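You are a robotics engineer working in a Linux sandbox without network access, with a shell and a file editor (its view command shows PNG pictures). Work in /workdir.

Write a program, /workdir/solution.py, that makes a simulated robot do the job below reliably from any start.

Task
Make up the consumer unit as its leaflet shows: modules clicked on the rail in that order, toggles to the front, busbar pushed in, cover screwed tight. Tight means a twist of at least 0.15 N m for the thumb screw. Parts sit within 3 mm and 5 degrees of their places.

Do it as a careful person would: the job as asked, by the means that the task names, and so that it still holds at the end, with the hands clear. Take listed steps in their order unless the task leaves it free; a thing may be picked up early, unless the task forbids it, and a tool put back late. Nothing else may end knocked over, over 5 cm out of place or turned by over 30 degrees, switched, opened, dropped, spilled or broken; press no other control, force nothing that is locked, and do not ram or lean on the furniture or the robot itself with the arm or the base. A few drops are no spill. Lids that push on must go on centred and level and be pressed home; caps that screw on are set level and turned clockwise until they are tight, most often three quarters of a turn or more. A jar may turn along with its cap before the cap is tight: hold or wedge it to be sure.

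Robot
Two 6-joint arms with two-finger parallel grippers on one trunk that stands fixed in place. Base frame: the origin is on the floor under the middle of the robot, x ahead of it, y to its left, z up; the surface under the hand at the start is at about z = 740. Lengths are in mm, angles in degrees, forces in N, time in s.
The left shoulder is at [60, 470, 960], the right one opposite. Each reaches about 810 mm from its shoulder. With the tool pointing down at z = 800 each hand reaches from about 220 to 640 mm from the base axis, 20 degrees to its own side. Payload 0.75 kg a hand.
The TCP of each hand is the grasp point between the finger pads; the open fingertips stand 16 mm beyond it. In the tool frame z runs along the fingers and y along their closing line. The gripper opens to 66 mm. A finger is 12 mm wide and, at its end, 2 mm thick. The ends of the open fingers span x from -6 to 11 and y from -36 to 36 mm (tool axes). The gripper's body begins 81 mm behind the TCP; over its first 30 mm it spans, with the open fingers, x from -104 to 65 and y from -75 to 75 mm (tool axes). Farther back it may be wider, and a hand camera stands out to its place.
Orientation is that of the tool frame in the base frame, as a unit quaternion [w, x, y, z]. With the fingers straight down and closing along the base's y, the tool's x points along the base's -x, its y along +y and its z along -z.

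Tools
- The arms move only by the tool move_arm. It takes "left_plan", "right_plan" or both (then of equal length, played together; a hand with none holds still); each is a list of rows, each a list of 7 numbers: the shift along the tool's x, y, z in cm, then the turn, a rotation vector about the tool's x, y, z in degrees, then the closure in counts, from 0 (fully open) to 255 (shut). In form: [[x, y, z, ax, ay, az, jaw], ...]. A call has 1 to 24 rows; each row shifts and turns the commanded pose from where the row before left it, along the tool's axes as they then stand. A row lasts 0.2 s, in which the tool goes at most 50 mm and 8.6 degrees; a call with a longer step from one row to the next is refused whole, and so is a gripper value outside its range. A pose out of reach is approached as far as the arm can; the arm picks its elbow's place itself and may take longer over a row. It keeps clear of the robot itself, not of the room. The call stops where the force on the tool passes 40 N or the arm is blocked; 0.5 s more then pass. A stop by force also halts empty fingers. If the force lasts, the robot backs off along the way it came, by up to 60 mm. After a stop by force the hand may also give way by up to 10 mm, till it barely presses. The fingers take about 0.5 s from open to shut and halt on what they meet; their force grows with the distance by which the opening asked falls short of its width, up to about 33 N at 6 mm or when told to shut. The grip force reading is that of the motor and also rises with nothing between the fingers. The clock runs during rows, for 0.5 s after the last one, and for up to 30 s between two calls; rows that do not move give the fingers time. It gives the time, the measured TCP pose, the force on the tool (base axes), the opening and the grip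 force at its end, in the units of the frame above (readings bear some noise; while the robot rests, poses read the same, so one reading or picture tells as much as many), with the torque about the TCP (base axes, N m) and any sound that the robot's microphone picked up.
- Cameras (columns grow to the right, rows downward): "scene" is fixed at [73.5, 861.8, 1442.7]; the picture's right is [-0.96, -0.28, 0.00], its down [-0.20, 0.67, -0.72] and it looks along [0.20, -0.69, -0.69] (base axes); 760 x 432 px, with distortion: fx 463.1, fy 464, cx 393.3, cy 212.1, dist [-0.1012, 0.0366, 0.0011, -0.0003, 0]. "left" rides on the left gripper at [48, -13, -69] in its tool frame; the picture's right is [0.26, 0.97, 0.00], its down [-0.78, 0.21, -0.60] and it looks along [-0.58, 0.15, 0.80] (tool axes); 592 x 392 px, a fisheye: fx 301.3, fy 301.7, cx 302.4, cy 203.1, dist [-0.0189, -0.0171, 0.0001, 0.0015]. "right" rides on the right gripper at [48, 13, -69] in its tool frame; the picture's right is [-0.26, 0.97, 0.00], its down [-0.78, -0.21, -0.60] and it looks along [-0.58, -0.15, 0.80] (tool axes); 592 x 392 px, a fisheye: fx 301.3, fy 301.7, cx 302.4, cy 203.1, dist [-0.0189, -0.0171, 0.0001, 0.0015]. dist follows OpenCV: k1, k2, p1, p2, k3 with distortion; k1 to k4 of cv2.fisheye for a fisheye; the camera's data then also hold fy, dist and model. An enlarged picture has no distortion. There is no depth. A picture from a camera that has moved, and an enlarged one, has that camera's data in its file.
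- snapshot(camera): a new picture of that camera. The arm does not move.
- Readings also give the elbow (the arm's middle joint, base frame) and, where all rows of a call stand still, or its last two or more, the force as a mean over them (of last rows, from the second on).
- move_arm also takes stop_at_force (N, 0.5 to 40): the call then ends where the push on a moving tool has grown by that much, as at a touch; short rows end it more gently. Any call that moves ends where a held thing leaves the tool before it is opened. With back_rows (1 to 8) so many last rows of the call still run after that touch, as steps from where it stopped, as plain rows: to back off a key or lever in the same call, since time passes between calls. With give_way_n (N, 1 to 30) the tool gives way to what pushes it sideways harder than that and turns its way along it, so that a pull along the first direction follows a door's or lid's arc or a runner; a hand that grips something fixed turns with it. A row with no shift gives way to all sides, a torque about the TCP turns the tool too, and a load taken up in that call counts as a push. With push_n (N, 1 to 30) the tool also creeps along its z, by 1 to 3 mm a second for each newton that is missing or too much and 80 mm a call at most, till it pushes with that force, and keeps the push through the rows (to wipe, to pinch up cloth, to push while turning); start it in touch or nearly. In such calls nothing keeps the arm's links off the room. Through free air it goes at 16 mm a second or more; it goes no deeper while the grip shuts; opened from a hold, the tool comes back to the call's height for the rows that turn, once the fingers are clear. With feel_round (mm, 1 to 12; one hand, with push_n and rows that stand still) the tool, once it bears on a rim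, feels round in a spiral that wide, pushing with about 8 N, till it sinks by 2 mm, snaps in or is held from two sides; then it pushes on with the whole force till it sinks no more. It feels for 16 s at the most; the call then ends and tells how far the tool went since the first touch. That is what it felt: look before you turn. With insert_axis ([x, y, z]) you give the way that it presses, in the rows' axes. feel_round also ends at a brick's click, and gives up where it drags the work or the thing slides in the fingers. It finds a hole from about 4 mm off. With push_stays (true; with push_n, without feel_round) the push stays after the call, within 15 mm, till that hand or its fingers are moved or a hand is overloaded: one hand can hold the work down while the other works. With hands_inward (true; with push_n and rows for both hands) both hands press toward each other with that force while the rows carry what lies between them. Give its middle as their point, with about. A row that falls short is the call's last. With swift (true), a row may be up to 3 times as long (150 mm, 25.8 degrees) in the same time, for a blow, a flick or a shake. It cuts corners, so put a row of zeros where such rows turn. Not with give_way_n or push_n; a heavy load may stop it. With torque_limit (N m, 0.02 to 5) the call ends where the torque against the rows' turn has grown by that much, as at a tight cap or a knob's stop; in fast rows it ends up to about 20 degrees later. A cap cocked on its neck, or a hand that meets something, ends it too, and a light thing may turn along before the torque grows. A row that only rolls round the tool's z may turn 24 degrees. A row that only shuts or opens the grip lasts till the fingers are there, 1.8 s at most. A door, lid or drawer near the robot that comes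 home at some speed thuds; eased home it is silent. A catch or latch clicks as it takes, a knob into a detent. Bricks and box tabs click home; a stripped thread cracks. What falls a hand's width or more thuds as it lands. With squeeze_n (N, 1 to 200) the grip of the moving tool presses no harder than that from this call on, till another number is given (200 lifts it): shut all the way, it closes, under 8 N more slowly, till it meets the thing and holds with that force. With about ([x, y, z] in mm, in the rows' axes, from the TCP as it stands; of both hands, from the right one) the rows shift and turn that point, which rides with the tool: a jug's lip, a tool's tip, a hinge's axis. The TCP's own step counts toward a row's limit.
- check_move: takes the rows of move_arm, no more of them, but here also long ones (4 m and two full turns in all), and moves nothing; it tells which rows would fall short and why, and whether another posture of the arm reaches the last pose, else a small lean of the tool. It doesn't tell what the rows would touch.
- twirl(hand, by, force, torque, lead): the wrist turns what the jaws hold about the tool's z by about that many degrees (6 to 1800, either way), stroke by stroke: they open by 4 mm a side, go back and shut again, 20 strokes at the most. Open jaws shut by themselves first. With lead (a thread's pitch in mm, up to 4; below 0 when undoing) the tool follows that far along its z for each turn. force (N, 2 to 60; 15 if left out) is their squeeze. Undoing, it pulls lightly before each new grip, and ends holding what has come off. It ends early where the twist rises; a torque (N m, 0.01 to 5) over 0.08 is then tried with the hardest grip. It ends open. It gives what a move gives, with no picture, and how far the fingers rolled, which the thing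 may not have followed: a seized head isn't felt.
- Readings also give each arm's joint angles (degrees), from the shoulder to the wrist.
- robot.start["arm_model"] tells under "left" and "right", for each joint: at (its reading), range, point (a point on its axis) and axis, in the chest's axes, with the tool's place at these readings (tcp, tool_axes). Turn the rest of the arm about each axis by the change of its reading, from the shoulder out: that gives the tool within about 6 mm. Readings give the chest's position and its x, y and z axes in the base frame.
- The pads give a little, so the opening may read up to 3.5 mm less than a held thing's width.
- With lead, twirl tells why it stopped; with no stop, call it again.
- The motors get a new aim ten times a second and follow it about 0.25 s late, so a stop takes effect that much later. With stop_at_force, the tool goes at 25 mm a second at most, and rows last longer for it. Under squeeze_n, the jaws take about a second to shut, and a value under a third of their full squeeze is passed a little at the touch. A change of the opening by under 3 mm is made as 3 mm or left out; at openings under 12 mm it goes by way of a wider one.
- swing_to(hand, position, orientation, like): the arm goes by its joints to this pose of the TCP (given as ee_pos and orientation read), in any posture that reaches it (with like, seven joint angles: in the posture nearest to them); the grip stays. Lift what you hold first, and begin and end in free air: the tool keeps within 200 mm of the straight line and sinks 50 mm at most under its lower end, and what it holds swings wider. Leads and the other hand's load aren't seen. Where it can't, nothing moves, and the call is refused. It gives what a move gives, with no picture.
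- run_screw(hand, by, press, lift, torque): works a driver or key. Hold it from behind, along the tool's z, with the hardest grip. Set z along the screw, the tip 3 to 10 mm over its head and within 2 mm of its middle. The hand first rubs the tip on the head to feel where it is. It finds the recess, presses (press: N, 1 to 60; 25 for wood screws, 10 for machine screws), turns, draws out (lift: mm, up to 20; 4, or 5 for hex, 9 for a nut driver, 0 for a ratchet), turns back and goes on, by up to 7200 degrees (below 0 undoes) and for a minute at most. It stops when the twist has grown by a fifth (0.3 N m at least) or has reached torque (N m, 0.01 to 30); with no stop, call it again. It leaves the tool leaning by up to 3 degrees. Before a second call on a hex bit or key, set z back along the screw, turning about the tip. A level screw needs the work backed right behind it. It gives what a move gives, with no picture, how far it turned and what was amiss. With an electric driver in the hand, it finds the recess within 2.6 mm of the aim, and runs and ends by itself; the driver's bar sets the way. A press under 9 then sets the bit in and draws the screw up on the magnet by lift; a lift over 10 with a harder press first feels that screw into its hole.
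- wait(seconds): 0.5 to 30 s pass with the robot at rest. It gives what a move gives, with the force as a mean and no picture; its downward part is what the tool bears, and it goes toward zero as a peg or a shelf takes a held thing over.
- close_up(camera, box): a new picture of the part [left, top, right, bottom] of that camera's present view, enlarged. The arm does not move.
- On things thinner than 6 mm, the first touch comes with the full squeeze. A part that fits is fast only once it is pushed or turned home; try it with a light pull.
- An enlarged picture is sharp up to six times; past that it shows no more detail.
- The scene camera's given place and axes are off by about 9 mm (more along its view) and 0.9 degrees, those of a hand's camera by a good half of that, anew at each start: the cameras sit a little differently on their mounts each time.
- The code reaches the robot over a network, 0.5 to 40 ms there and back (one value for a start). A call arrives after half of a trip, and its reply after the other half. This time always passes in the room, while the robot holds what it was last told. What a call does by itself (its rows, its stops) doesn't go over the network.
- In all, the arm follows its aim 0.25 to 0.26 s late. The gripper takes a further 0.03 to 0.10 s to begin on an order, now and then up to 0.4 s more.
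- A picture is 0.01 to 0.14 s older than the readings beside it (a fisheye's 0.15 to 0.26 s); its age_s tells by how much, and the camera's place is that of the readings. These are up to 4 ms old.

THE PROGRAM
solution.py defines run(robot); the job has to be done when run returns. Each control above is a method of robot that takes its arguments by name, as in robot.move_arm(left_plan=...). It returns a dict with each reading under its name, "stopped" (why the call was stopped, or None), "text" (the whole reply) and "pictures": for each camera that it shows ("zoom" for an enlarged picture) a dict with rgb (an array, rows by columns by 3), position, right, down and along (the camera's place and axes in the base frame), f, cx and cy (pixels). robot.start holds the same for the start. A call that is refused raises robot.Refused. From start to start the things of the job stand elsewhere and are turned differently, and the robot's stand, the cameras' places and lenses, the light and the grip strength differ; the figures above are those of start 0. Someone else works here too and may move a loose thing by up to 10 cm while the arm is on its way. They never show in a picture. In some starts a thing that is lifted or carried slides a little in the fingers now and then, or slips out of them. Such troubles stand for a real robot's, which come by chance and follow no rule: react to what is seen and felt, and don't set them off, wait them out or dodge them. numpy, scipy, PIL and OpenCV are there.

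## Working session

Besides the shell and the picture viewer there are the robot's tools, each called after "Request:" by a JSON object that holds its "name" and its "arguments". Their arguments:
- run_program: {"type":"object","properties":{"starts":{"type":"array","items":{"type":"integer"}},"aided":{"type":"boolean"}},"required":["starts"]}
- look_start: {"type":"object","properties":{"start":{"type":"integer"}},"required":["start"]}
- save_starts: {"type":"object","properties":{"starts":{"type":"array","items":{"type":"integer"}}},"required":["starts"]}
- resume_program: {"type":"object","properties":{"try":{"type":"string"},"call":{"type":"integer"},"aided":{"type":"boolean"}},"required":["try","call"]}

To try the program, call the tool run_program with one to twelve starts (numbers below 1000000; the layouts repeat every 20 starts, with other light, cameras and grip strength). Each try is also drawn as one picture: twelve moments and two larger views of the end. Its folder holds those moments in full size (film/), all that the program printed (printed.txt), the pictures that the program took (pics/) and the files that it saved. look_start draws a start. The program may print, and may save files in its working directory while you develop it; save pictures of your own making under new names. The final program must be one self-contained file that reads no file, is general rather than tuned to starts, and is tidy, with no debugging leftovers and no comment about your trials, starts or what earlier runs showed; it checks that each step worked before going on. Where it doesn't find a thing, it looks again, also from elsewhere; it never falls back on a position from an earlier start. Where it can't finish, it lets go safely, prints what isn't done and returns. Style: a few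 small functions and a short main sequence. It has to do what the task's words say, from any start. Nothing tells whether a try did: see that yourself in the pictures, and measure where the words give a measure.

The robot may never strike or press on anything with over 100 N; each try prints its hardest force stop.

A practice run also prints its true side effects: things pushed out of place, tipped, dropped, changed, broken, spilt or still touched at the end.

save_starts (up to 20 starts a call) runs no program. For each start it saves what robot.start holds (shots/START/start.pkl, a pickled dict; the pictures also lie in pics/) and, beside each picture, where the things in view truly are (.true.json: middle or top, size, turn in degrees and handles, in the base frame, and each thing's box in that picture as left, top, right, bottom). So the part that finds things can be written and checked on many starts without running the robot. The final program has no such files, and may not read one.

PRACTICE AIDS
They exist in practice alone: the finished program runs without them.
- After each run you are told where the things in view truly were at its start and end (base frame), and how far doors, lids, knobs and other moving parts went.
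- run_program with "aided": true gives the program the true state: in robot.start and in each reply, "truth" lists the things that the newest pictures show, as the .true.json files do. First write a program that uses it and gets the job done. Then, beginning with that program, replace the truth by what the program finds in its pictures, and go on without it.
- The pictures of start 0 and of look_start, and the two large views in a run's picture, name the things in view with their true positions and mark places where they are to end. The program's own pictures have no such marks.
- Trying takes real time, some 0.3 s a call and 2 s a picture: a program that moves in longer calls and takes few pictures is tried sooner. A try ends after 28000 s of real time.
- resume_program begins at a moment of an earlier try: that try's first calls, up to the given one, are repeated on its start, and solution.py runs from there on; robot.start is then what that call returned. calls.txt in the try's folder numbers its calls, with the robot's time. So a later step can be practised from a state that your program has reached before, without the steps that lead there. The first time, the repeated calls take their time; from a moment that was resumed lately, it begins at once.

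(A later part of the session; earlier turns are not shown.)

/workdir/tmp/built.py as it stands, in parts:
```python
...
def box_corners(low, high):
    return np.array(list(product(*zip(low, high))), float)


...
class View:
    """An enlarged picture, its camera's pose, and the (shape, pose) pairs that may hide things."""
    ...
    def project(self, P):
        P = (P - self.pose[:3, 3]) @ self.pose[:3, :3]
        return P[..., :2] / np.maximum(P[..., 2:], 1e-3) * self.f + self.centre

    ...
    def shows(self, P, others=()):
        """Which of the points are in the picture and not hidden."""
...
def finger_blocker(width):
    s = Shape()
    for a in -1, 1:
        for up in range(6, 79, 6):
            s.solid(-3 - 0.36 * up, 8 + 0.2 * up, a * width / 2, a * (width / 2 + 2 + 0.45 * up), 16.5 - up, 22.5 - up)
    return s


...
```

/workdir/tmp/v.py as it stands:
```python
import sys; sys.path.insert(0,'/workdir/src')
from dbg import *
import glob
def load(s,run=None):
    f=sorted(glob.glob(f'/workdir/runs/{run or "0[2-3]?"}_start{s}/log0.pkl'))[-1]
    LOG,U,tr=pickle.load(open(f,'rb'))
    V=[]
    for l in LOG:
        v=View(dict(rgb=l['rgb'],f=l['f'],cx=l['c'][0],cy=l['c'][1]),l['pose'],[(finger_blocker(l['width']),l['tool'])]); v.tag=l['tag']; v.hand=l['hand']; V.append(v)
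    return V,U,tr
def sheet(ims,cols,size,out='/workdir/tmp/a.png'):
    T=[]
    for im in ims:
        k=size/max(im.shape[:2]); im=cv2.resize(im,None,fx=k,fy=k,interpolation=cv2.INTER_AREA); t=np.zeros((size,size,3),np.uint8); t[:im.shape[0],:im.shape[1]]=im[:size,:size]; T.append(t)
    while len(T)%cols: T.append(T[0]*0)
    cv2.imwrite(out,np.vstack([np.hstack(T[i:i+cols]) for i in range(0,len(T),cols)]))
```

View /workdir/runs/035_start30/film.png

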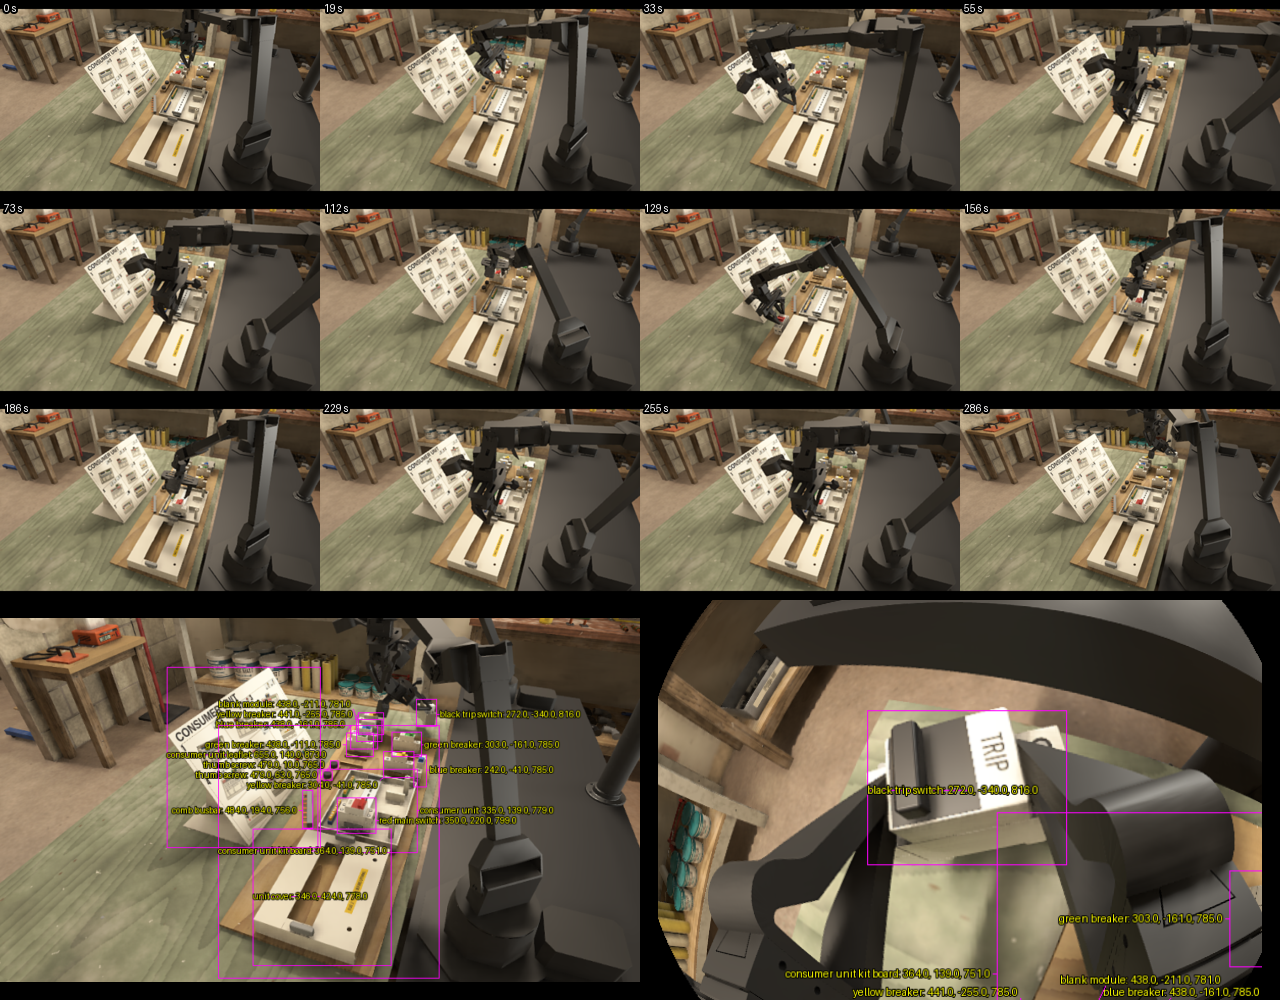

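```bash
cd /workdir; for s in 31 38 26; do echo "=== $s"; grep -nE "STEP|TROUBLE|TAKE|ROOM|put down|found (blue|red)|refind (blue|red)" runs/035_start$s/dev.log | cut -c1-190 | tail -42; done
```

```text
=== 31
8:STEP 0 find the parts
20:found blue 8 3 0.85 [ 280.16 -184.74  749.75   -0.      0.    -91.35]
27:found red 8 15 0.76 [418.97 -27.52 749.75  -0.     0.   -91.98]
29:found blue 8 15 0.78 [ 415.9  -137.78  749.75   -0.     -0.    -91.12]
31:STEP 1 click the red module on
32:TAKE red right [418.97 -27.52 749.75  -0.     0.   -91.98] tool z [-0. -0. -1.] (44.8, 62, 0, True) t 74.6
33:  refind red 0.86 [-0.4  -0.72 -0.3   0.12 -0.17  0.47] 1
37: put down [180.   7.   0.   0.   0. -90.] 11.99524437648775
40:TAKE red left [350.4  -17.   749.75  -0.     0.   178.85] tool z [-0. -0. -1.] (44.8, 62, 0, True) t 130.6
41:  refind red 0.85 [ 4.19  2.47 -0.1  -0.13 -0.04  0.91] 3
59:STEP 2 click the black module on
60:TAKE black right [281.64 -74.93 749.75   0.     0.   -91.52] tool z [-0.  0. -1.] (44.8, 62, 0, True) t 172.5
65: put down [180.   7.   0.   0.   0. -90.] 12.002835267971982
68:TAKE black left [351.07 -16.79 749.75  -0.     0.   179.04] tool z [-0. -0. -1.] (44.8, 62, 0, True) t 206.7
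87:STEP 3 click the blue module on
88:TAKE blue right [ 415.9  -137.78  749.75   -0.     -0.    -91.12] tool z [ 0. -0. -1.] (44.8, 62, 0, True) t 249.8
89:  refind blue 0.78 [ 0.46  0.12 -0.59 -0.19 -0.18 -0.39] 21
93: put down [180.  17.   0.   0.   0. -90.] 10.50577500792789
96:TAKE blue left [363.81 -12.58 749.75   0.    -0.   178.97] tool z [ 0.  0. -1.] (44.8, 62, 0, True) t 284.3
97:  refind blue 0.85 [ 4.67  4.13 -0.72 -0.09 -0.02  1.01] 23
129:STEP 4 click the yellow module on
130:TAKE yellow right [ 413.68 -233.45  749.75   -0.     -0.    -91.47] tool z [ 0. -0. -1.] (44.8, 62, 0, True) t 346.0
135: put down [180.  17.   0.   0.   0. -90.] 10.509704182000192
138:TAKE yellow left [359.75 -16.38 749.75  -0.     0.   178.68] tool z [-0. -0. -1.] (44.8, 62, 0, True) t 382.1
156:STEP 5 click the blue module on
157:TAKE blue right [ 280.16 -184.74  749.75   -0.      0.    -91.35] tool z [-0. -0. -1.] (44.8, 62, 0, True) t 422.8
158:  refind blue 0.77 [ 0.31  2.16 -0.26 -0.07 -0.14 -0.2 ] 45
162: put down [180.  17.   0.   0.   0. -90.] 10.512808158329548
165:TAKE blue left [360.97 -17.07 749.75  -0.     0.   178.84] tool z [-0. -0. -1.] (44.8, 62, 0, True) t 459.2
166:  refind blue 0.83 [ 5.09  2.87 -0.27 -0.09 -0.01  0.71] 47
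232:TROUBLE the blue module did not click 567.5
295:TROUBLE the blue module did not click 658.4
296: put down [-260.   27.    0.    0.    0.  -90.] 0.007515762645797953
308:TROUBLE no blue part was found 784.8
318:TROUBLE no blue part was found 911.3
328:TROUBLE no blue part was found 1047.4
338:TROUBLE no blue part was found 1169.9
348:TROUBLE no blue part was found 1308.0
=== 38
8:STEP 0 find the parts
19:found red 8 3 0.91 [446.13 -57.49 747.61   0.    -0.   -90.49]
24:found blue 8 3 0.85 [ 310.39 -215.87  747.61   -0.     -0.    -90.53]
25:found blue 8 3 0.85 [ 444.83 -167.01  747.61   -0.      0.    -90.31]
31:STEP 1 click the red module on
32:TAKE red left [446.13 -57.49 747.61   0.    -0.   -90.49] tool z [-0.01 -0.67 -0.74] (44.8, 62, 1.5, False) t 78.6
33:  refind red 0.83 [-0.14  0.48  0.72 -0.16  0.15 -0.04] 1
37: put down [-140.  107.    0.    0.   -0.   90.] 17.46811241467348
40:TAKE red left [479.12 272.28 747.61  -0.    -0.    -0.69] tool z [ 0. -0. -1.] (44.8, 62, 0, True) t 131.2
41:  refind red 0.84 [-3.27 -0.01 -0.31  0.07 -0.16  0.13] 3
74:STEP 2 click the black module on
75:TAKE black left [ 310.91 -105.68  747.61   -0.     -0.    -90.46] tool z [-0.   -0.37 -0.93] (44.8, 62, 1, False) t 201.7
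80: put down [-360.  107.    0.    0.   -0.  -90.] 10.284255649298373
83:TAKE black left [479.97 494.54 747.61  -0.     0.   178.65] tool z [ 0. -0. -1.] (44.8, 62, 0, True) t 230.8
102:STEP 3 click the blue module on
103:TAKE blue right [ 444.83 -167.01  747.61   -0.      0.    -90.31] tool z [-0. -0. -1.] (44.8, 62, 0, True) t 269.9
104:  refind blue 0.80 [-0.34  0.53 -1.66  0.05  0.08 -0.09] 25
108: put down [ 200. -123.    0.    0.   -0.  -90.] 10.56839842150047
111:TAKE blue left [249.91 -63.68 747.61   0.    -0.   179.28] tool z [ 0. -0. -1.] (44.8, 62, 0, True) t 306.6
112:  refind blue 0.83 [ 0.41  1.45 -0.28 -0.16  0.16 -0.07] 27
131:STEP 4 click the yellow module on
132:TAKE yellow right [ 445.7  -261.18  747.61    0.     -0.    -90.55] tool z [ 0.  0. -1.] (44.8, 62, 0, True) t 348.8
137: put down [ 200. -123.    0.    0.   -0.  -90.] 10.5720343497809
140:TAKE yellow left [247.82 -64.3  747.61   0.    -0.   179.53] tool z [ 0.  0. -1.] (44.8, 62, 0, True) t 385.8
158:STEP 5 click the blue module on
159:TAKE blue right [ 310.39 -215.87  747.61   -0.     -0.    -90.53] tool z [ 0. -0. -1.] (44.8, 62, 0, True) t 422.9
160:  refind blue 0.79 [ 0.24  2.18  0.5   0.66 -0.16  0.19] 45
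162:TROUBLE the right arm was stopped: stopped in row 6 (right hand): the held thing left the tool; the commanded pose is now the measured one 443.0
167:found blue 8 3 0.89 [ 307.03 -216.69  747.61    0.      0.    -90.14]
173:TAKE blue right [ 307.03 -216.69  747.61    0.      0.    -90.14] tool z [-0.  0. -1.] (44.8, 62, 0, True) t 467.2
174:  refind blue 0.79 [ 1.99  2.08 -0.56  0.48 -0.12 -0.09] 46
176:TROUBLE the right arm was stopped: stopped in row 6 (right hand): the held thing left the tool; the commanded pose is now the measured one 495.5
186:TROUBLE no blue part was found 610.0
196:TROUBLE no blue part was found 744.9
206:TROUBLE no blue part was found 878.0
216:TROUBLE no blue part was found 1007.1
226:TROUBLE no blue part was found 1133.3
=== 26
19:found red 8 3 0.85 [ 300.14 -310.04  765.93  -98.69  -36.71   -8.62]
20:found blue 8 3 0.90 [ 408.74 -175.82  748.23   -0.     -0.    -89.24]
22:found blue 8 3 0.88 [ 273.16 -228.18  748.23   -0.      0.    -89.07]
31:STEP 1 click the red module on
32:ROOM yellow right [ 409.74 -271.2   748.23   -0.     -0.    -89.27] tool z [ 0. -0. -1.] (44.8, 62, 0, True)
37: put down [ 200. -123.    0.    0.   -0.  -90.] 10.284174269598235
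40:ROOM blue right [ 273.16 -228.18  748.23   -0.      0.    -89.07] tool z [-0. -0. -1.] (44.8, 62, 0.0, False)
41:  refind blue 0.82 [ 1.06 -0.66 -1.24 -0.06 -0.17 -0.29] 3
45: put down [140. -23.   0.   0.  -0. 180.] 11.625590531715039
48:ROOM blank right [ 409.45 -226.04  748.23   -0.     -0.    -89.28] tool z [ 0. -0. -1.] (44.8, 62, 0.0, False)
53: put down [200.  -3.   0.   0.  -0.  90.] 29.431685019153885
56:ROOM green left [ 273.02 -177.86  748.23   -0.     -0.    -89.09] tool z [ 0.01 -0.67 -0.74] (44.8, 62, 1.5, False)
61: put down [-160.  117.    0.   -0.   -0.  120.] 10.624762381913857
64:ROOM blue right [ 408.74 -175.82  748.23   -0.     -0.    -89.24] tool z [ 0. -0. -1.] (44.8, 62, 0, True)
65:  refind blue 0.79 [-1.14 -0.34  0.42  0.44  0.16 -0.15] 9
69: put down [220. 137.   0.   0.  -0. -90.] 31.18946893325493
72:ROOM black left [ 272.46 -118.    748.23    0.     -0.    -89.42] tool z [ 0.   -0.37 -0.93] (44.8, 62, 1, False)
77: put down [-340.  107.    0.    0.   -0.  -90.] 10.011849068851353
80:ROOM green left [ 407.68 -125.69  748.23   -0.     -0.    -89.35] tool z [ 0.01 -0.67 -0.74] (44.8, 62, 1.5, False)
85: put down [-80.  87.   0.   0.  -0. -90.] 11.924329860816028
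88:ROOM blank left [327.53 -78.22 748.23  -0.     0.     0.4 ] tool z [ 0.37  0.   -0.93] (44.8, 62, 1, False)
93: put down [-320.   -3.    0.    0.   -0.  -90.] 10.022281628288628
96:TROUBLE the red part could not be brought into the left hand 371.1
97:TROUBLE no way to grip the red part was found 374.2
101:found red 8 3 0.84 [ 299.77 -309.86  765.93  -85.89  -89.92   43.29]
106:found blue 8 3 0.84 [ 468.42  -94.77  748.23    0.     -0.   -179.12]
107:found blue 8 3 0.83 [307.2  -18.08 748.23  -0.    -0.    91.11]
111:TAKE red right [ 299.77 -309.86  765.93  -85.89  -89.92   43.29] tool z [-0.24 -0.28 -0.93] (44.8, 62, 2, False) t 487.2
112:  refind red 0.79 [ 0.18  0.32  0.87  0.42 -0.06  0.03] 17
114:TROUBLE the right arm was stopped: stopped in row 8 (right hand): the held thing left the tool; the commanded pose is now the measured one 522.4
119:found blue 8 3 0.88 [ 468.55  -95.36  748.23    0.      0.   -179.22]
120:found blue 8 3 0.85 [306.89 -17.87 748.23  -0.    -0.    90.9 ]
128:TROUBLE no red part was found 631.5
133:found blue 8 3 0.87 [ 468.83  -95.81  748.23   -0.     -0.   -179.14]
134:found blue 8 3 0.85 [307.   -17.26 748.23   0.    -0.    91.1 ]
142:TROUBLE no red part was found 770.8
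148:found blue 8 3 0.85 [306.32 -18.7  748.23   0.     0.    91.18]
149:found blue 8 3 0.85 [ 467.93  -95.72  748.23    0.      0.   -179.36]
156:TROUBLE no red part was found 907.0
162:found blue 8 3 0.87 [306.62 -18.19 748.23  -0.    -0.    90.87]
163:found blue 8 3 0.83 [ 467.13  -95.4   748.23   -0.     -0.   -178.48]
170:TROUBLE no red part was found 1040.8
```

```bash
cd /workdir; cat tmp/d4.py; cat tmp/p2.py; grep -h -B3 -A3 "left the tool" runs/035_start*/calls.log | cut -c1-330
```

```text
from v import *
from exp import *
class R: pass
def judge(b,tr,C):
    cent=np.array([apply(C,t['centre']) for t in tr]); out=[]; worst=0
    for th in b.loose:
        if th.lost: out.append(th.name+':MISSING'); continue
        d=norm((cent-apply(th.pose,th.middle))[:,:2],axis=1); k=d.argmin(); t=tr[k]
        dy=(yaw_of(inv(C)@th.pose)-t['yaw']+180)%360-180; worst=max(worst,d[k])
        if th.name not in t['name'] or d[k]>15 or (abs(dy)>5 and th.name!='screw') or t['tilt']: out.append('%s/%s d%.0f dz%.0f yaw%.0f up%s tilt%s'%(th.name,t['name'],d[k],apply(th.pose,th.middle)[2]-cent[k,2],dy,th.pose[2,:3].round(2),t['tilt']))
    t=[t for t in tr if 'kit board' in t['name']][0]; out.append('worst %.0f board %s'%(worst,gap(C@shift(*t['centre'])@turn(z=t['yaw']),b.board.pose)[[0,1,5]].round(1)))
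    return out
def setup(name,n=8):
    run,s=name.split(':'); V,U,tr=load(s,run); u=[t for t in tr if t['name']=='consumer unit'][0]; U0=shift(*u['centre'][:2],749)@turn(z=u['yaw']); C=U@inv(U0)
    r=R(); r.start=pickle.load(open(f'/workdir/shots/{int(s)%20}/start.pkl','rb'))
    b=new(r); b.unit.pose=U; b.level=U[2,3]; S=[v for v in V if v.tag[0]=='s'][:n]
    log('start',name); b.search([g for g in ([v for v in S if v.hand==h] for h in('left','right')) if g]); return b,tr,C
if __name__=='__main__':
  for name in sys.argv[1:]:
    t=time.time(); b,tr,C=setup(name); print(name,'%.0fs'%(time.time()-t),judge(b,tr,C),flush=True)
from d4 import *
import job
def take(b,a,th,g): b.working=a; a.load=th; a.grasp=inv(g.pose); a.opening=g.opening; b.hold=th.pose; OUT.append('%s:%s%s c%.0f'%(th.name,a.hand[0],(th.pose@g.pose)[:3,2].round(1),g.cost))
def put_down(b,a,places,costs):
    th=a.load; a.load=None; c=costs+grasp_costs(a,th,inv(a.grasp),a.opening,shift(z=3)@places,b.relief(th)); th.pose=places[c.argmin()]; OUT.append('->%s up%d c%.0f'%((inv(b.board.pose)@th.pose)[:3,3].round(),round(th.pose[2,2]),c.min()))
job.take=take; job.put_down=put_down
for nm in sys.argv[1:]:
    b,tr,C=setup(nm,24); b.working=b.left
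    print('start',nm,[t.name for t in b.missing()])
    for name,place in [*[(n,shift(x,15,14)) for n,x in MODULES],('busbar',shift(18,-52,30)),('cover',shift(z=WALL_TOP)),('screw',shift(85,-72,57)),('screw',shift(-85,-72,57))]:
        t=time.time(); OUT=[]
        try:
            fetch(b,name,place); th=b.left.load; b.left.load=None
            if name=='screw': b.loose.remove(th)
            else: b.fitted(th,place)
        except Trouble as e: OUT.append(str(e))
        if len(OUT)>3 or not OUT[0].endswith((' c0',' c1')): print('  ',*OUT,'%.1fs'%(time.time()-t))
236 517.5 move_arm {'right_plan': 6} [337.0, -272.6, 785.1] F [2.4, 1.9, 3.9] M [-0.15, 0.26, -0.06] w 62.1 0.1 
237 518.4 move_arm {'right_plan': 2} [335.3, -273.2, 781.2] F [3.0, 0.8, 4.1] M [-0.13, 0.23, -0.03] w 62.1 0.1 
238 519.9 move_arm {'right_plan': 1} [335.4, -273.5, 781.1] F [2.4, 0.6, 6.4] M [0.13, 0.22, -0.05] w 44.4 32.3 
239 522.4 move_arm {'right_plan': 9} [334.1, -273.1, 874.5] F [-0.5, -0.2, -0.2] M [0.01, 0.13, -0.04] w 0.0 25.8 {'stopped': 'stopped in row 8 (right hand): the held thing left the tool; the commanded pose is now the measured one'}
240 523.3 move_arm {'right_plan': 2} [334.1, -273.1, 874.5] F [0.9, 1.0, -1.3] M [-0.11, 0.14, -0.04] w 0.0 26.0 
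241 524.5 move_arm {'right_plan': 1} [334.2, -273.0, 874.5] F [1.0, 0.4, -2.5] M [-0.12, 0.19, 0.01] w 62.3 0.0 
242 525.9 move_arm {'right_plan': 4} [342.0, -266.1, 901.3] F [-0.7, -0.9, -6.7] M [0.09, -0.3, 0.04] w 62.3 0.0 
--
235 438.4 move_arm {'right_plan': 6} [304.0, -223.7, 819.9] F [2.7, 2.2, 5.6] M [-0.28, 0.3, 0.01] w 62.3 0.1 
236 439.4 move_arm {'right_plan': 2} [304.2, -223.2, 815.2] F [2.7, 1.3, 6.3] M [-0.3, 0.29, 0.05] w 62.3 0.0 
237 440.8 move_arm {'right_plan': 1} [303.8, -223.0, 814.9] F [5.2, 2.6, 11.3] M [-0.35, 0.49, 0.05] w 44.3 23.8 
238 443.0 move_arm {'right_plan': 9} [299.5, -223.9, 881.8] F [2.5, 0.3, 1.1] M [-0.2, 0.36, 0.01] w 0.0 17.0 {'stopped': 'stopped in row 6 (right hand): the held thing left the tool; the commanded pose is now the measured one'}
239 443.9 move_arm {'right_plan': 2} [299.5, -223.9, 881.8] F [6.3, 5.5, 0.9] M [-0.32, 0.26, 0.03] w 0.0 17.5 
240 445.1 move_arm {'right_plan': 1} [299.4, -224.0, 881.7] F [4.8, 4.7, -0.1] M [-0.26, 0.25, 0.06] w 61.7 0.0 
241 446.4 move_arm {'right_plan': 4} [298.2, -225.2, 911.1] F [-1.3, -1.2, -9.2] M [0.34, -0.2, -0.04] w 61.7 0.0 
--
263 490.9 move_arm {'right_plan': 4} [302.4, -223.9, 820.3] F [2.0, 3.0, 7.2] M [-0.32, 0.25, 0.04] w 61.7 0.1 
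264 491.9 move_arm {'right_plan': 2} [301.9, -224.1, 814.3] F [1.7, 2.8, 6.1] M [-0.35, 0.21, 0.1] w 61.7 0.1 
265 493.4 move_arm {'right_plan': 1} [301.9, -224.2, 814.1] F [-1.0, -0.6, 8.1] M [-0.05, -0.18, -0.06] w 44.3 24.1 
266 495.5 move_arm {'right_plan': 9} [298.9, -226.3, 884.9] F [2.5, 2.1, 2.9] M [-0.25, 0.35, -0.04] w 0.0 17.3 {'stopped': 'stopped in row 6 (right hand): the held thing left the tool; the commanded pose is now the measured one'}
267 496.4 move_arm {'right_plan': 2} [298.8, -226.4, 884.9] F [-1.6, -0.9, -2.4] M [0.29, -0.27, -0.01] w 0.0 17.3 
268 497.6 move_arm {'right_plan': 1} [299.1, -226.2, 885.0] F [-0.1, -0.6, -3.1] M [0.31, -0.2, -0.03] w 61.7 0.0 
269 498.9 move_arm {'right_plan': 4} [296.2, -228.3, 912.6] F [0.3, 1.9, -8.4] M [0.2, -0.19, -0.05] w 61.7 0.1 
```

```bash
cd /workdir; cat tmp/v.py; python3 - <<'E'
import pickle,cv2,numpy as np
for s,idx in ((38,[12,13,14,15]),(26,[12,13,14,15]),(31,[0,1,2,3])):
    K,U,tr=pickle.load(open(f'/workdir/runs/035_start{s}/log99.pkl','rb'))
    print(s,len(K),[k['hand'][0] for k in K[:20]])
E
grep -A14 "TROUBLE the right arm" runs/035_start38/dev.log | tail -32 | cut -c1-150
```

```text
import sys; sys.path.insert(0,'/workdir/src')
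from dbg import *
import glob
def load(s,run=None):
    f=sorted(glob.glob(f'/workdir/runs/{run or "0[2-3]?"}_start{s}/log0.pkl'))[-1]
    LOG,U,tr=pickle.load(open(f,'rb'))
    V=[]
    for l in LOG:
        v=View(dict(rgb=l['rgb'],f=l['f'],cx=l['c'][0],cy=l['c'][1]),l['pose'],[(finger_blocker(l['width']),l['tool'])]); v.tag=l['tag']; v.hand=l['hand']; V.append(v)
    return V,U,tr
def sheet(ims,cols,size,out='/workdir/tmp/a.png'):
    T=[]
    for im in ims:
        k=size/max(im.shape[:2]); im=cv2.resize(im,None,fx=k,fy=k,interpolation=cv2.INTER_AREA); t=np.zeros((size,size,3),np.uint8); t[:im.shape[0],:im.shape[1]]=im[:size,:size]; T.append(t)
    while len(T)%cols: T.append(T[0]*0)
    cv2.imwrite(out,np.vstack([np.hstack(T[i:i+cols]) for i in range(0,len(T),cols)]))
38 130 ['r', 'r', 'r', 'r', 'r', 'l', 'l', 'l', 'r', 'r', 'r', 'r', 'r', 'l', 'l', 'l', 'l', 'l', 'l', 'l']
26 119 ['l', 'l', 'l', 'r', 'r', 'r', 'r', 'r', 'r', 'r', 'r', 'r', 'r', 'l', 'l', 'l', 'l', 'l', 'l', 'r']
31 123 ['l', 'l', 'l', 'l', 'r', 'r', 'r', 'r', 'r', 'r', 'r', 'r', 'l', 'l', 'l', 'l', 'l', 'l', 'l', 'r']
TROUBLE the right arm was stopped: stopped in row 6 (right hand): the held thing left the tool; the commanded pose is now the measured one 443.0
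found unit 8 3 0.91 [342.2  135.52 747.61   0.    -0.   -90.66]
found cover 8 3 0.94 [354.91 419.62 747.61  -0.     0.   -90.51]
found green 8 3 0.91 [ 309.62 -164.99  747.61    0.     -0.    -90.35]
found green 8 3 0.90 [ 446.89 -114.99  747.61    0.     -0.    -90.45]
found blue 8 3 0.89 [ 307.03 -216.69  747.61    0.      0.    -90.14]
found yellow 8 3 0.85 [311.32 -43.14 747.61  -0.    -0.   -90.84]
found blank 8 3 0.93 [ 445.66 -216.55  747.61    0.     -0.    -90.82]
found busbar 8 3 0.85 [495.54 186.75 747.61  -0.     0.    68.85]
found screw 8 3 0.95 [487.35  59.52 749.61   0.     0.   167.54]
found screw 8 3 0.94 [ 486.94    6.45  749.61    0.      0.   -156.16]
TAKE blue right [ 307.03 -216.69  747.61    0.      0.    -90.14] tool z [-0.  0. -1.] (44.8, 62, 0, True) t 467.2
  refind blue 0.79 [ 1.99  2.08 -0.56  0.48 -0.12 -0.09] 46
  settled [-0.18  0.17 -0.03  0.31 -0.27  0.1 ]
TROUBLE the right arm was stopped: stopped in row 6 (right hand): the held thing left the tool; the commanded pose is now the measured one 495.5
found unit 8 3 0.91 [343.03 134.91 747.61   0.     0.   -90.24]
found cover 8 3 0.95 [354.28 420.   747.61  -0.     0.   -90.43]
found green 8 3 0.93 [ 310.73 -164.72  747.61   -0.     -0.    -90.62]
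found green 8 3 0.90 [ 446.38 -116.53  747.61    0.     -0.    -90.62]
found yellow 8 3 0.84 [311.68 -45.43 747.61   0.     0.   -90.69]
found blank 8 3 0.92 [ 446.48 -216.9   747.61    0.     -0.    -90.6 ]
found busbar 8 3 0.83 [495.62 186.4  747.61   0.    -0.    69.12]
found screw 8 3 0.94 [486.86   4.83 749.61  -0.     0.    24.3 ]
found screw 8 3 0.94 [487.48  58.28 749.61   0.     0.   168.07]
TROUBLE no blue part was found 610.0
found unit 8 3 0.91 [343.16 133.7  747.61  -0.    -0.   -89.9 ]
found cover 8 3 0.95 [354.52 419.69 747.61  -0.     0.   -90.55]
found green 8 3 0.91 [ 448.03 -117.68  747.61   -0.     -0.    -90.6 ]
found green 8 3 0.90 [ 312.41 -165.55  747.61   -0.     -0.    -90.39]
```

```bash
cd /workdir/tmp/a; cat > ../w1.py <<'E'
from v import *
def views(run,s,f='log99.pkl'):
    LOG,U,tr=pickle.load(open(f'/workdir/runs/{run}_start{s}/{f}','rb')); V=[]
    for l in LOG:
        v=View(dict(rgb=l['rgb'],f=l['f'],cx=l['c'][0],cy=l['c'][1]),l['pose'],[(finger_blocker(l['width']),l['tool'])]); v.tag=l['tag']; v.hand=l['hand']; V.append(v)
    return V,U,tr
def crops(V,p,n=4,r=70):
    out=[]
    for v in V:
        P=np.array(p)+box_corners((-r,-r,-20),(r,r,30))
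        if v.shows(np.array(p)+box_corners((-25,-25,-10),(25,25,10))).all():
            uv=v.project(P); lo,hi=np.int32(uv.min(0).clip(0)),np.int32(uv.max(0)); out.append(cv2.resize(v.rgb[lo[1]:hi[1],lo[0]:hi[0],::-1],None,fx=3,fy=3,interpolation=cv2.INTER_CUBIC))
    return (out+[np.zeros((9,9,3),np.uint8)]*n)[:n]
if __name__=='__main__':
    ims=[]
    for s,p,a in ((38,(290,-205,780),8),(26,(325,-272,775),8),(31,(361,424,785),0)):
        V,U,tr=views('035',s); ims+=crops(V[a:a+24],p)
    sheet(ims,4,380)
E
python3 ../w1.py
```

```text
(no output)
```

View /workdir/tmp/a.png

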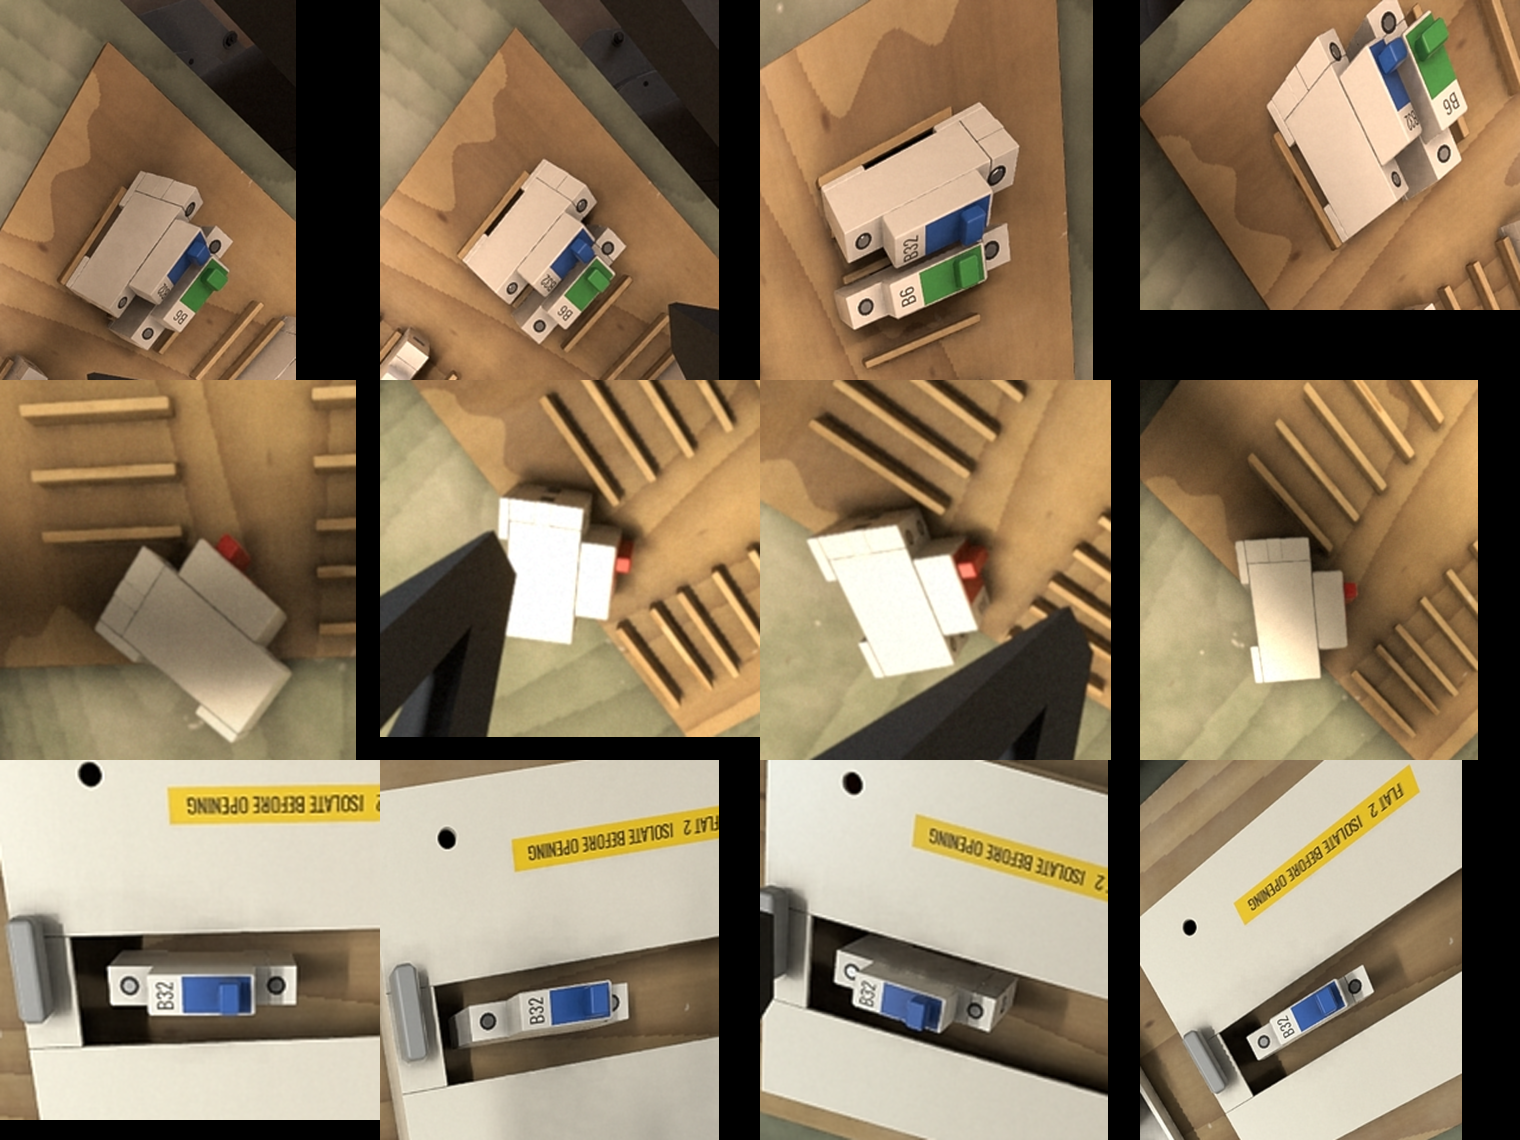

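```bash
cd /workdir; sed -n 165,232p runs/035_start31/dev.log | cut -c1-130 | grep -v "held\|refind"; for s in 21 22 23 27 34; do echo "== $s"; grep -E "TROUBLE|FAILED|DONE" runs/035_start$s/dev.log | cut -c1-110 | uniq -c -w 35; done
```

```text
TAKE blue left [360.97 -17.07 749.75  -0.     0.   178.84] tool z [-0. -0. -1.] (44.8, 62, 0, True) t 459.2
  settled [ 0.89 -0.14 -0.02 -0.42 -0.44  0.05]
  grip vs plan [-1.2   0.33  0.58  0.44  0.34  0.22]
 off [ 8.57 -1.4  87.11 -0.24  0.05  0.14]
 off [ 4.14  2.07 30.02 -0.13 -0.12  0.43]
 off [-0.19  1.39 10.73  0.17  0.32 -0.07]
 touch [-0.89  1.11  7.04  0.13  0.46 -0.13] [-1.0, 3.4, 3.9] 490.0
 slid [ 4.01  2.08  4.19  0.7  -1.04 -0.27] [5.7, -9.3, 7.3]
 press 8 [ 4.26  2.28  4.34  0.99 -1.38 -0.24] [6.5, -8.1, 13.2] 
 press 12 [ 4.45  2.4   4.38  1.03 -1.52 -0.15] [6.7, -5.7, 17.3] 
 press 16 [ 4.71  2.61  4.4   1.25 -1.78 -0.16] [5.9, -4.7, 21.2] 
 press 20 [ 5.16  3.63  4.16  1.52 -2.16 -0.03] [1.9, -1.7, 23.2] 
 press 24 [ 5.42  4.61  3.72  1.82 -2.51  0.15] [3.7, -3.5, 26.6] 
 press 28 [ 5.88  5.94  2.89  2.03 -2.96  0.23] [4.2, -3.7, 29.5] 
 off [ 3.9   5.68 35.42 -2.79  2.19  0.38]
 off [ 1.85  1.49 11.89  0.07 -0.02  0.02]
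 touch [ 1.97  1.54  7.59  0.11 -0.06 -0.01] [1.9, -1.6, 4.2] 512.0
 slid [ 3.2   0.2   0.66  0.36 -0.96 -0.09] [2.0, -3.4, 5.7]
 press 8 [ 2.93 -0.08 -0.6   0.45 -1.08 -0.1 ] [2.1, -4.6, 8.8] 
 press 12 [ 3.34  0.23 -0.98  0.57 -1.23 -0.09] [4.4, -6.6, 17.6] 
 press 16 [ 3.58  0.25 -1.17  0.75 -1.49 -0.08] [3.7, -4.5, 21.0] 
 press 20 [ 4.02  0.63 -1.31  1.   -1.89  0.  ] [4.9, -5.5, 25.7] 
 press 24 [ 4.18  0.99 -1.53  1.   -2.06  0.17] [2.6, -3.4, 28.1] 
 press 28 [ 4.62  1.02 -2.22  1.01 -2.53  0.38] [-4.8, 4.2, 31.4] 
 off [ 4.74  5.19 34.91  0.32  1.57  0.61]
 off [ 0.35  0.77 13.03 -0.05  0.04  0.08]
 touch [ 0.06  1.4   9.14  0.02 -0.13  0.18] [0.2, -1.3, 4.5] 533.1
 slid [ 2.23  0.7  -0.59  0.44 -0.66  0.18] [4.1, -5.0, 4.6]
 press 8 [ 2.13  0.63 -1.33  0.53 -0.74  0.18] [2.7, -5.2, 12.0] 
 press 12 [ 2.15  0.46 -1.67  0.56 -0.82  0.21] [1.8, -3.7, 16.9] 
 press 16 [ 2.58  0.27 -1.48  0.64 -1.06  0.23] [-2.3, 1.6, 16.6] 
 press 20 [ 2.62  0.3  -1.45  0.71 -1.15  0.3 ] [-0.2, -1.7, 21.1] 
 press 24 [ 2.99  0.26 -1.36  0.79 -1.39  0.39] [3.4, -3.9, 29.2] 
 press 28 [ 3.38  0.36 -1.37  0.81 -1.71  0.51] [2.7, -4.2, 35.3] 
 off [ 4.55  3.82 35.64  0.93  0.61  0.79]
 off [ 1.79  2.32  8.25 -0.13 -0.06 -0.13]
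 touch [ 1.84  2.93  4.73  0.01 -0.17 -0.08] [-0.8, 0.1, 9.5] 554.0
 slid [ 4.96  3.69  3.53  0.91 -1.14  0.36] [4.8, -7.8, 5.5]
 press 8 [ 4.95  3.52  3.81  1.04 -1.34  0.4 ] [5.6, -8.9, 11.0] 
 press 12 [ 5.36  3.59  3.97  1.27 -1.75  0.54] [4.3, -7.7, 17.6] 
 press 16 [ 5.48  3.63  4.17  1.18 -2.15  0.94] [4.9, -8.6, 18.9] 
 press 20 [ 5.46  3.74  4.22  1.09 -2.4   1.26] [1.6, -4.6, 21.9] 
 press 24 [ 5.68  3.82  4.27  0.94 -2.7   1.42] [2.9, -5.2, 27.8] 
 press 28 [ 5.98  3.98  4.27  0.87 -3.1   1.65] [0.7, -3.1, 30.7] 
 off [ 3.19  4.73 33.76  1.06  2.01  1.03]
TROUBLE the blue module did not click 567.5
== 21
      1 TROUBLE the busbar did not go in 960.0
      1 TROUBLE the fingers missed the cover part 1007.7
      1 TROUBLE the cover does not sit right 1055.9
      5 TROUBLE no way to grip the cover part was found 1192.3
      1 FAILED put the cover on
== 22
      3 TROUBLE the blue module did not click 444.2
      1 TROUBLE the green module did not click 1060.3
      1 TROUBLE the busbar lies askew 1506.5
      6 TROUBLE no way to grip the busbar part was found 1513.4
      1 FAILED push the busbar in
== 23
      1 TROUBLE the green module did not click 450.4
      1 TROUBLE the blank module did not click 723.3
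      2 TROUBLE the left arm was stopped: stopped in row 2 (left hand): the force on the tool passed its limit at 63 N
      2 TROUBLE no way to grip the busbar part was found 1006.1
      1 TROUBLE the busbar lies askew 1154.0
      2 TROUBLE no way to grip the busbar part was found 1159.1
      1 FAILED push the busbar in
== 27
      4 TROUBLE the blue module did not click 664.8
      2 TROUBLE the green module did not click 1464.1
      1 TROUBLE the fingers missed the busbar part 1769.4
      1 TROUBLE the busbar lies askew 1846.1
      1 DONE 2485.1 cpu 465.772579504
== 34
      7 TROUBLE the red module did not click 252.1
      1 FAILED click the red module on
```

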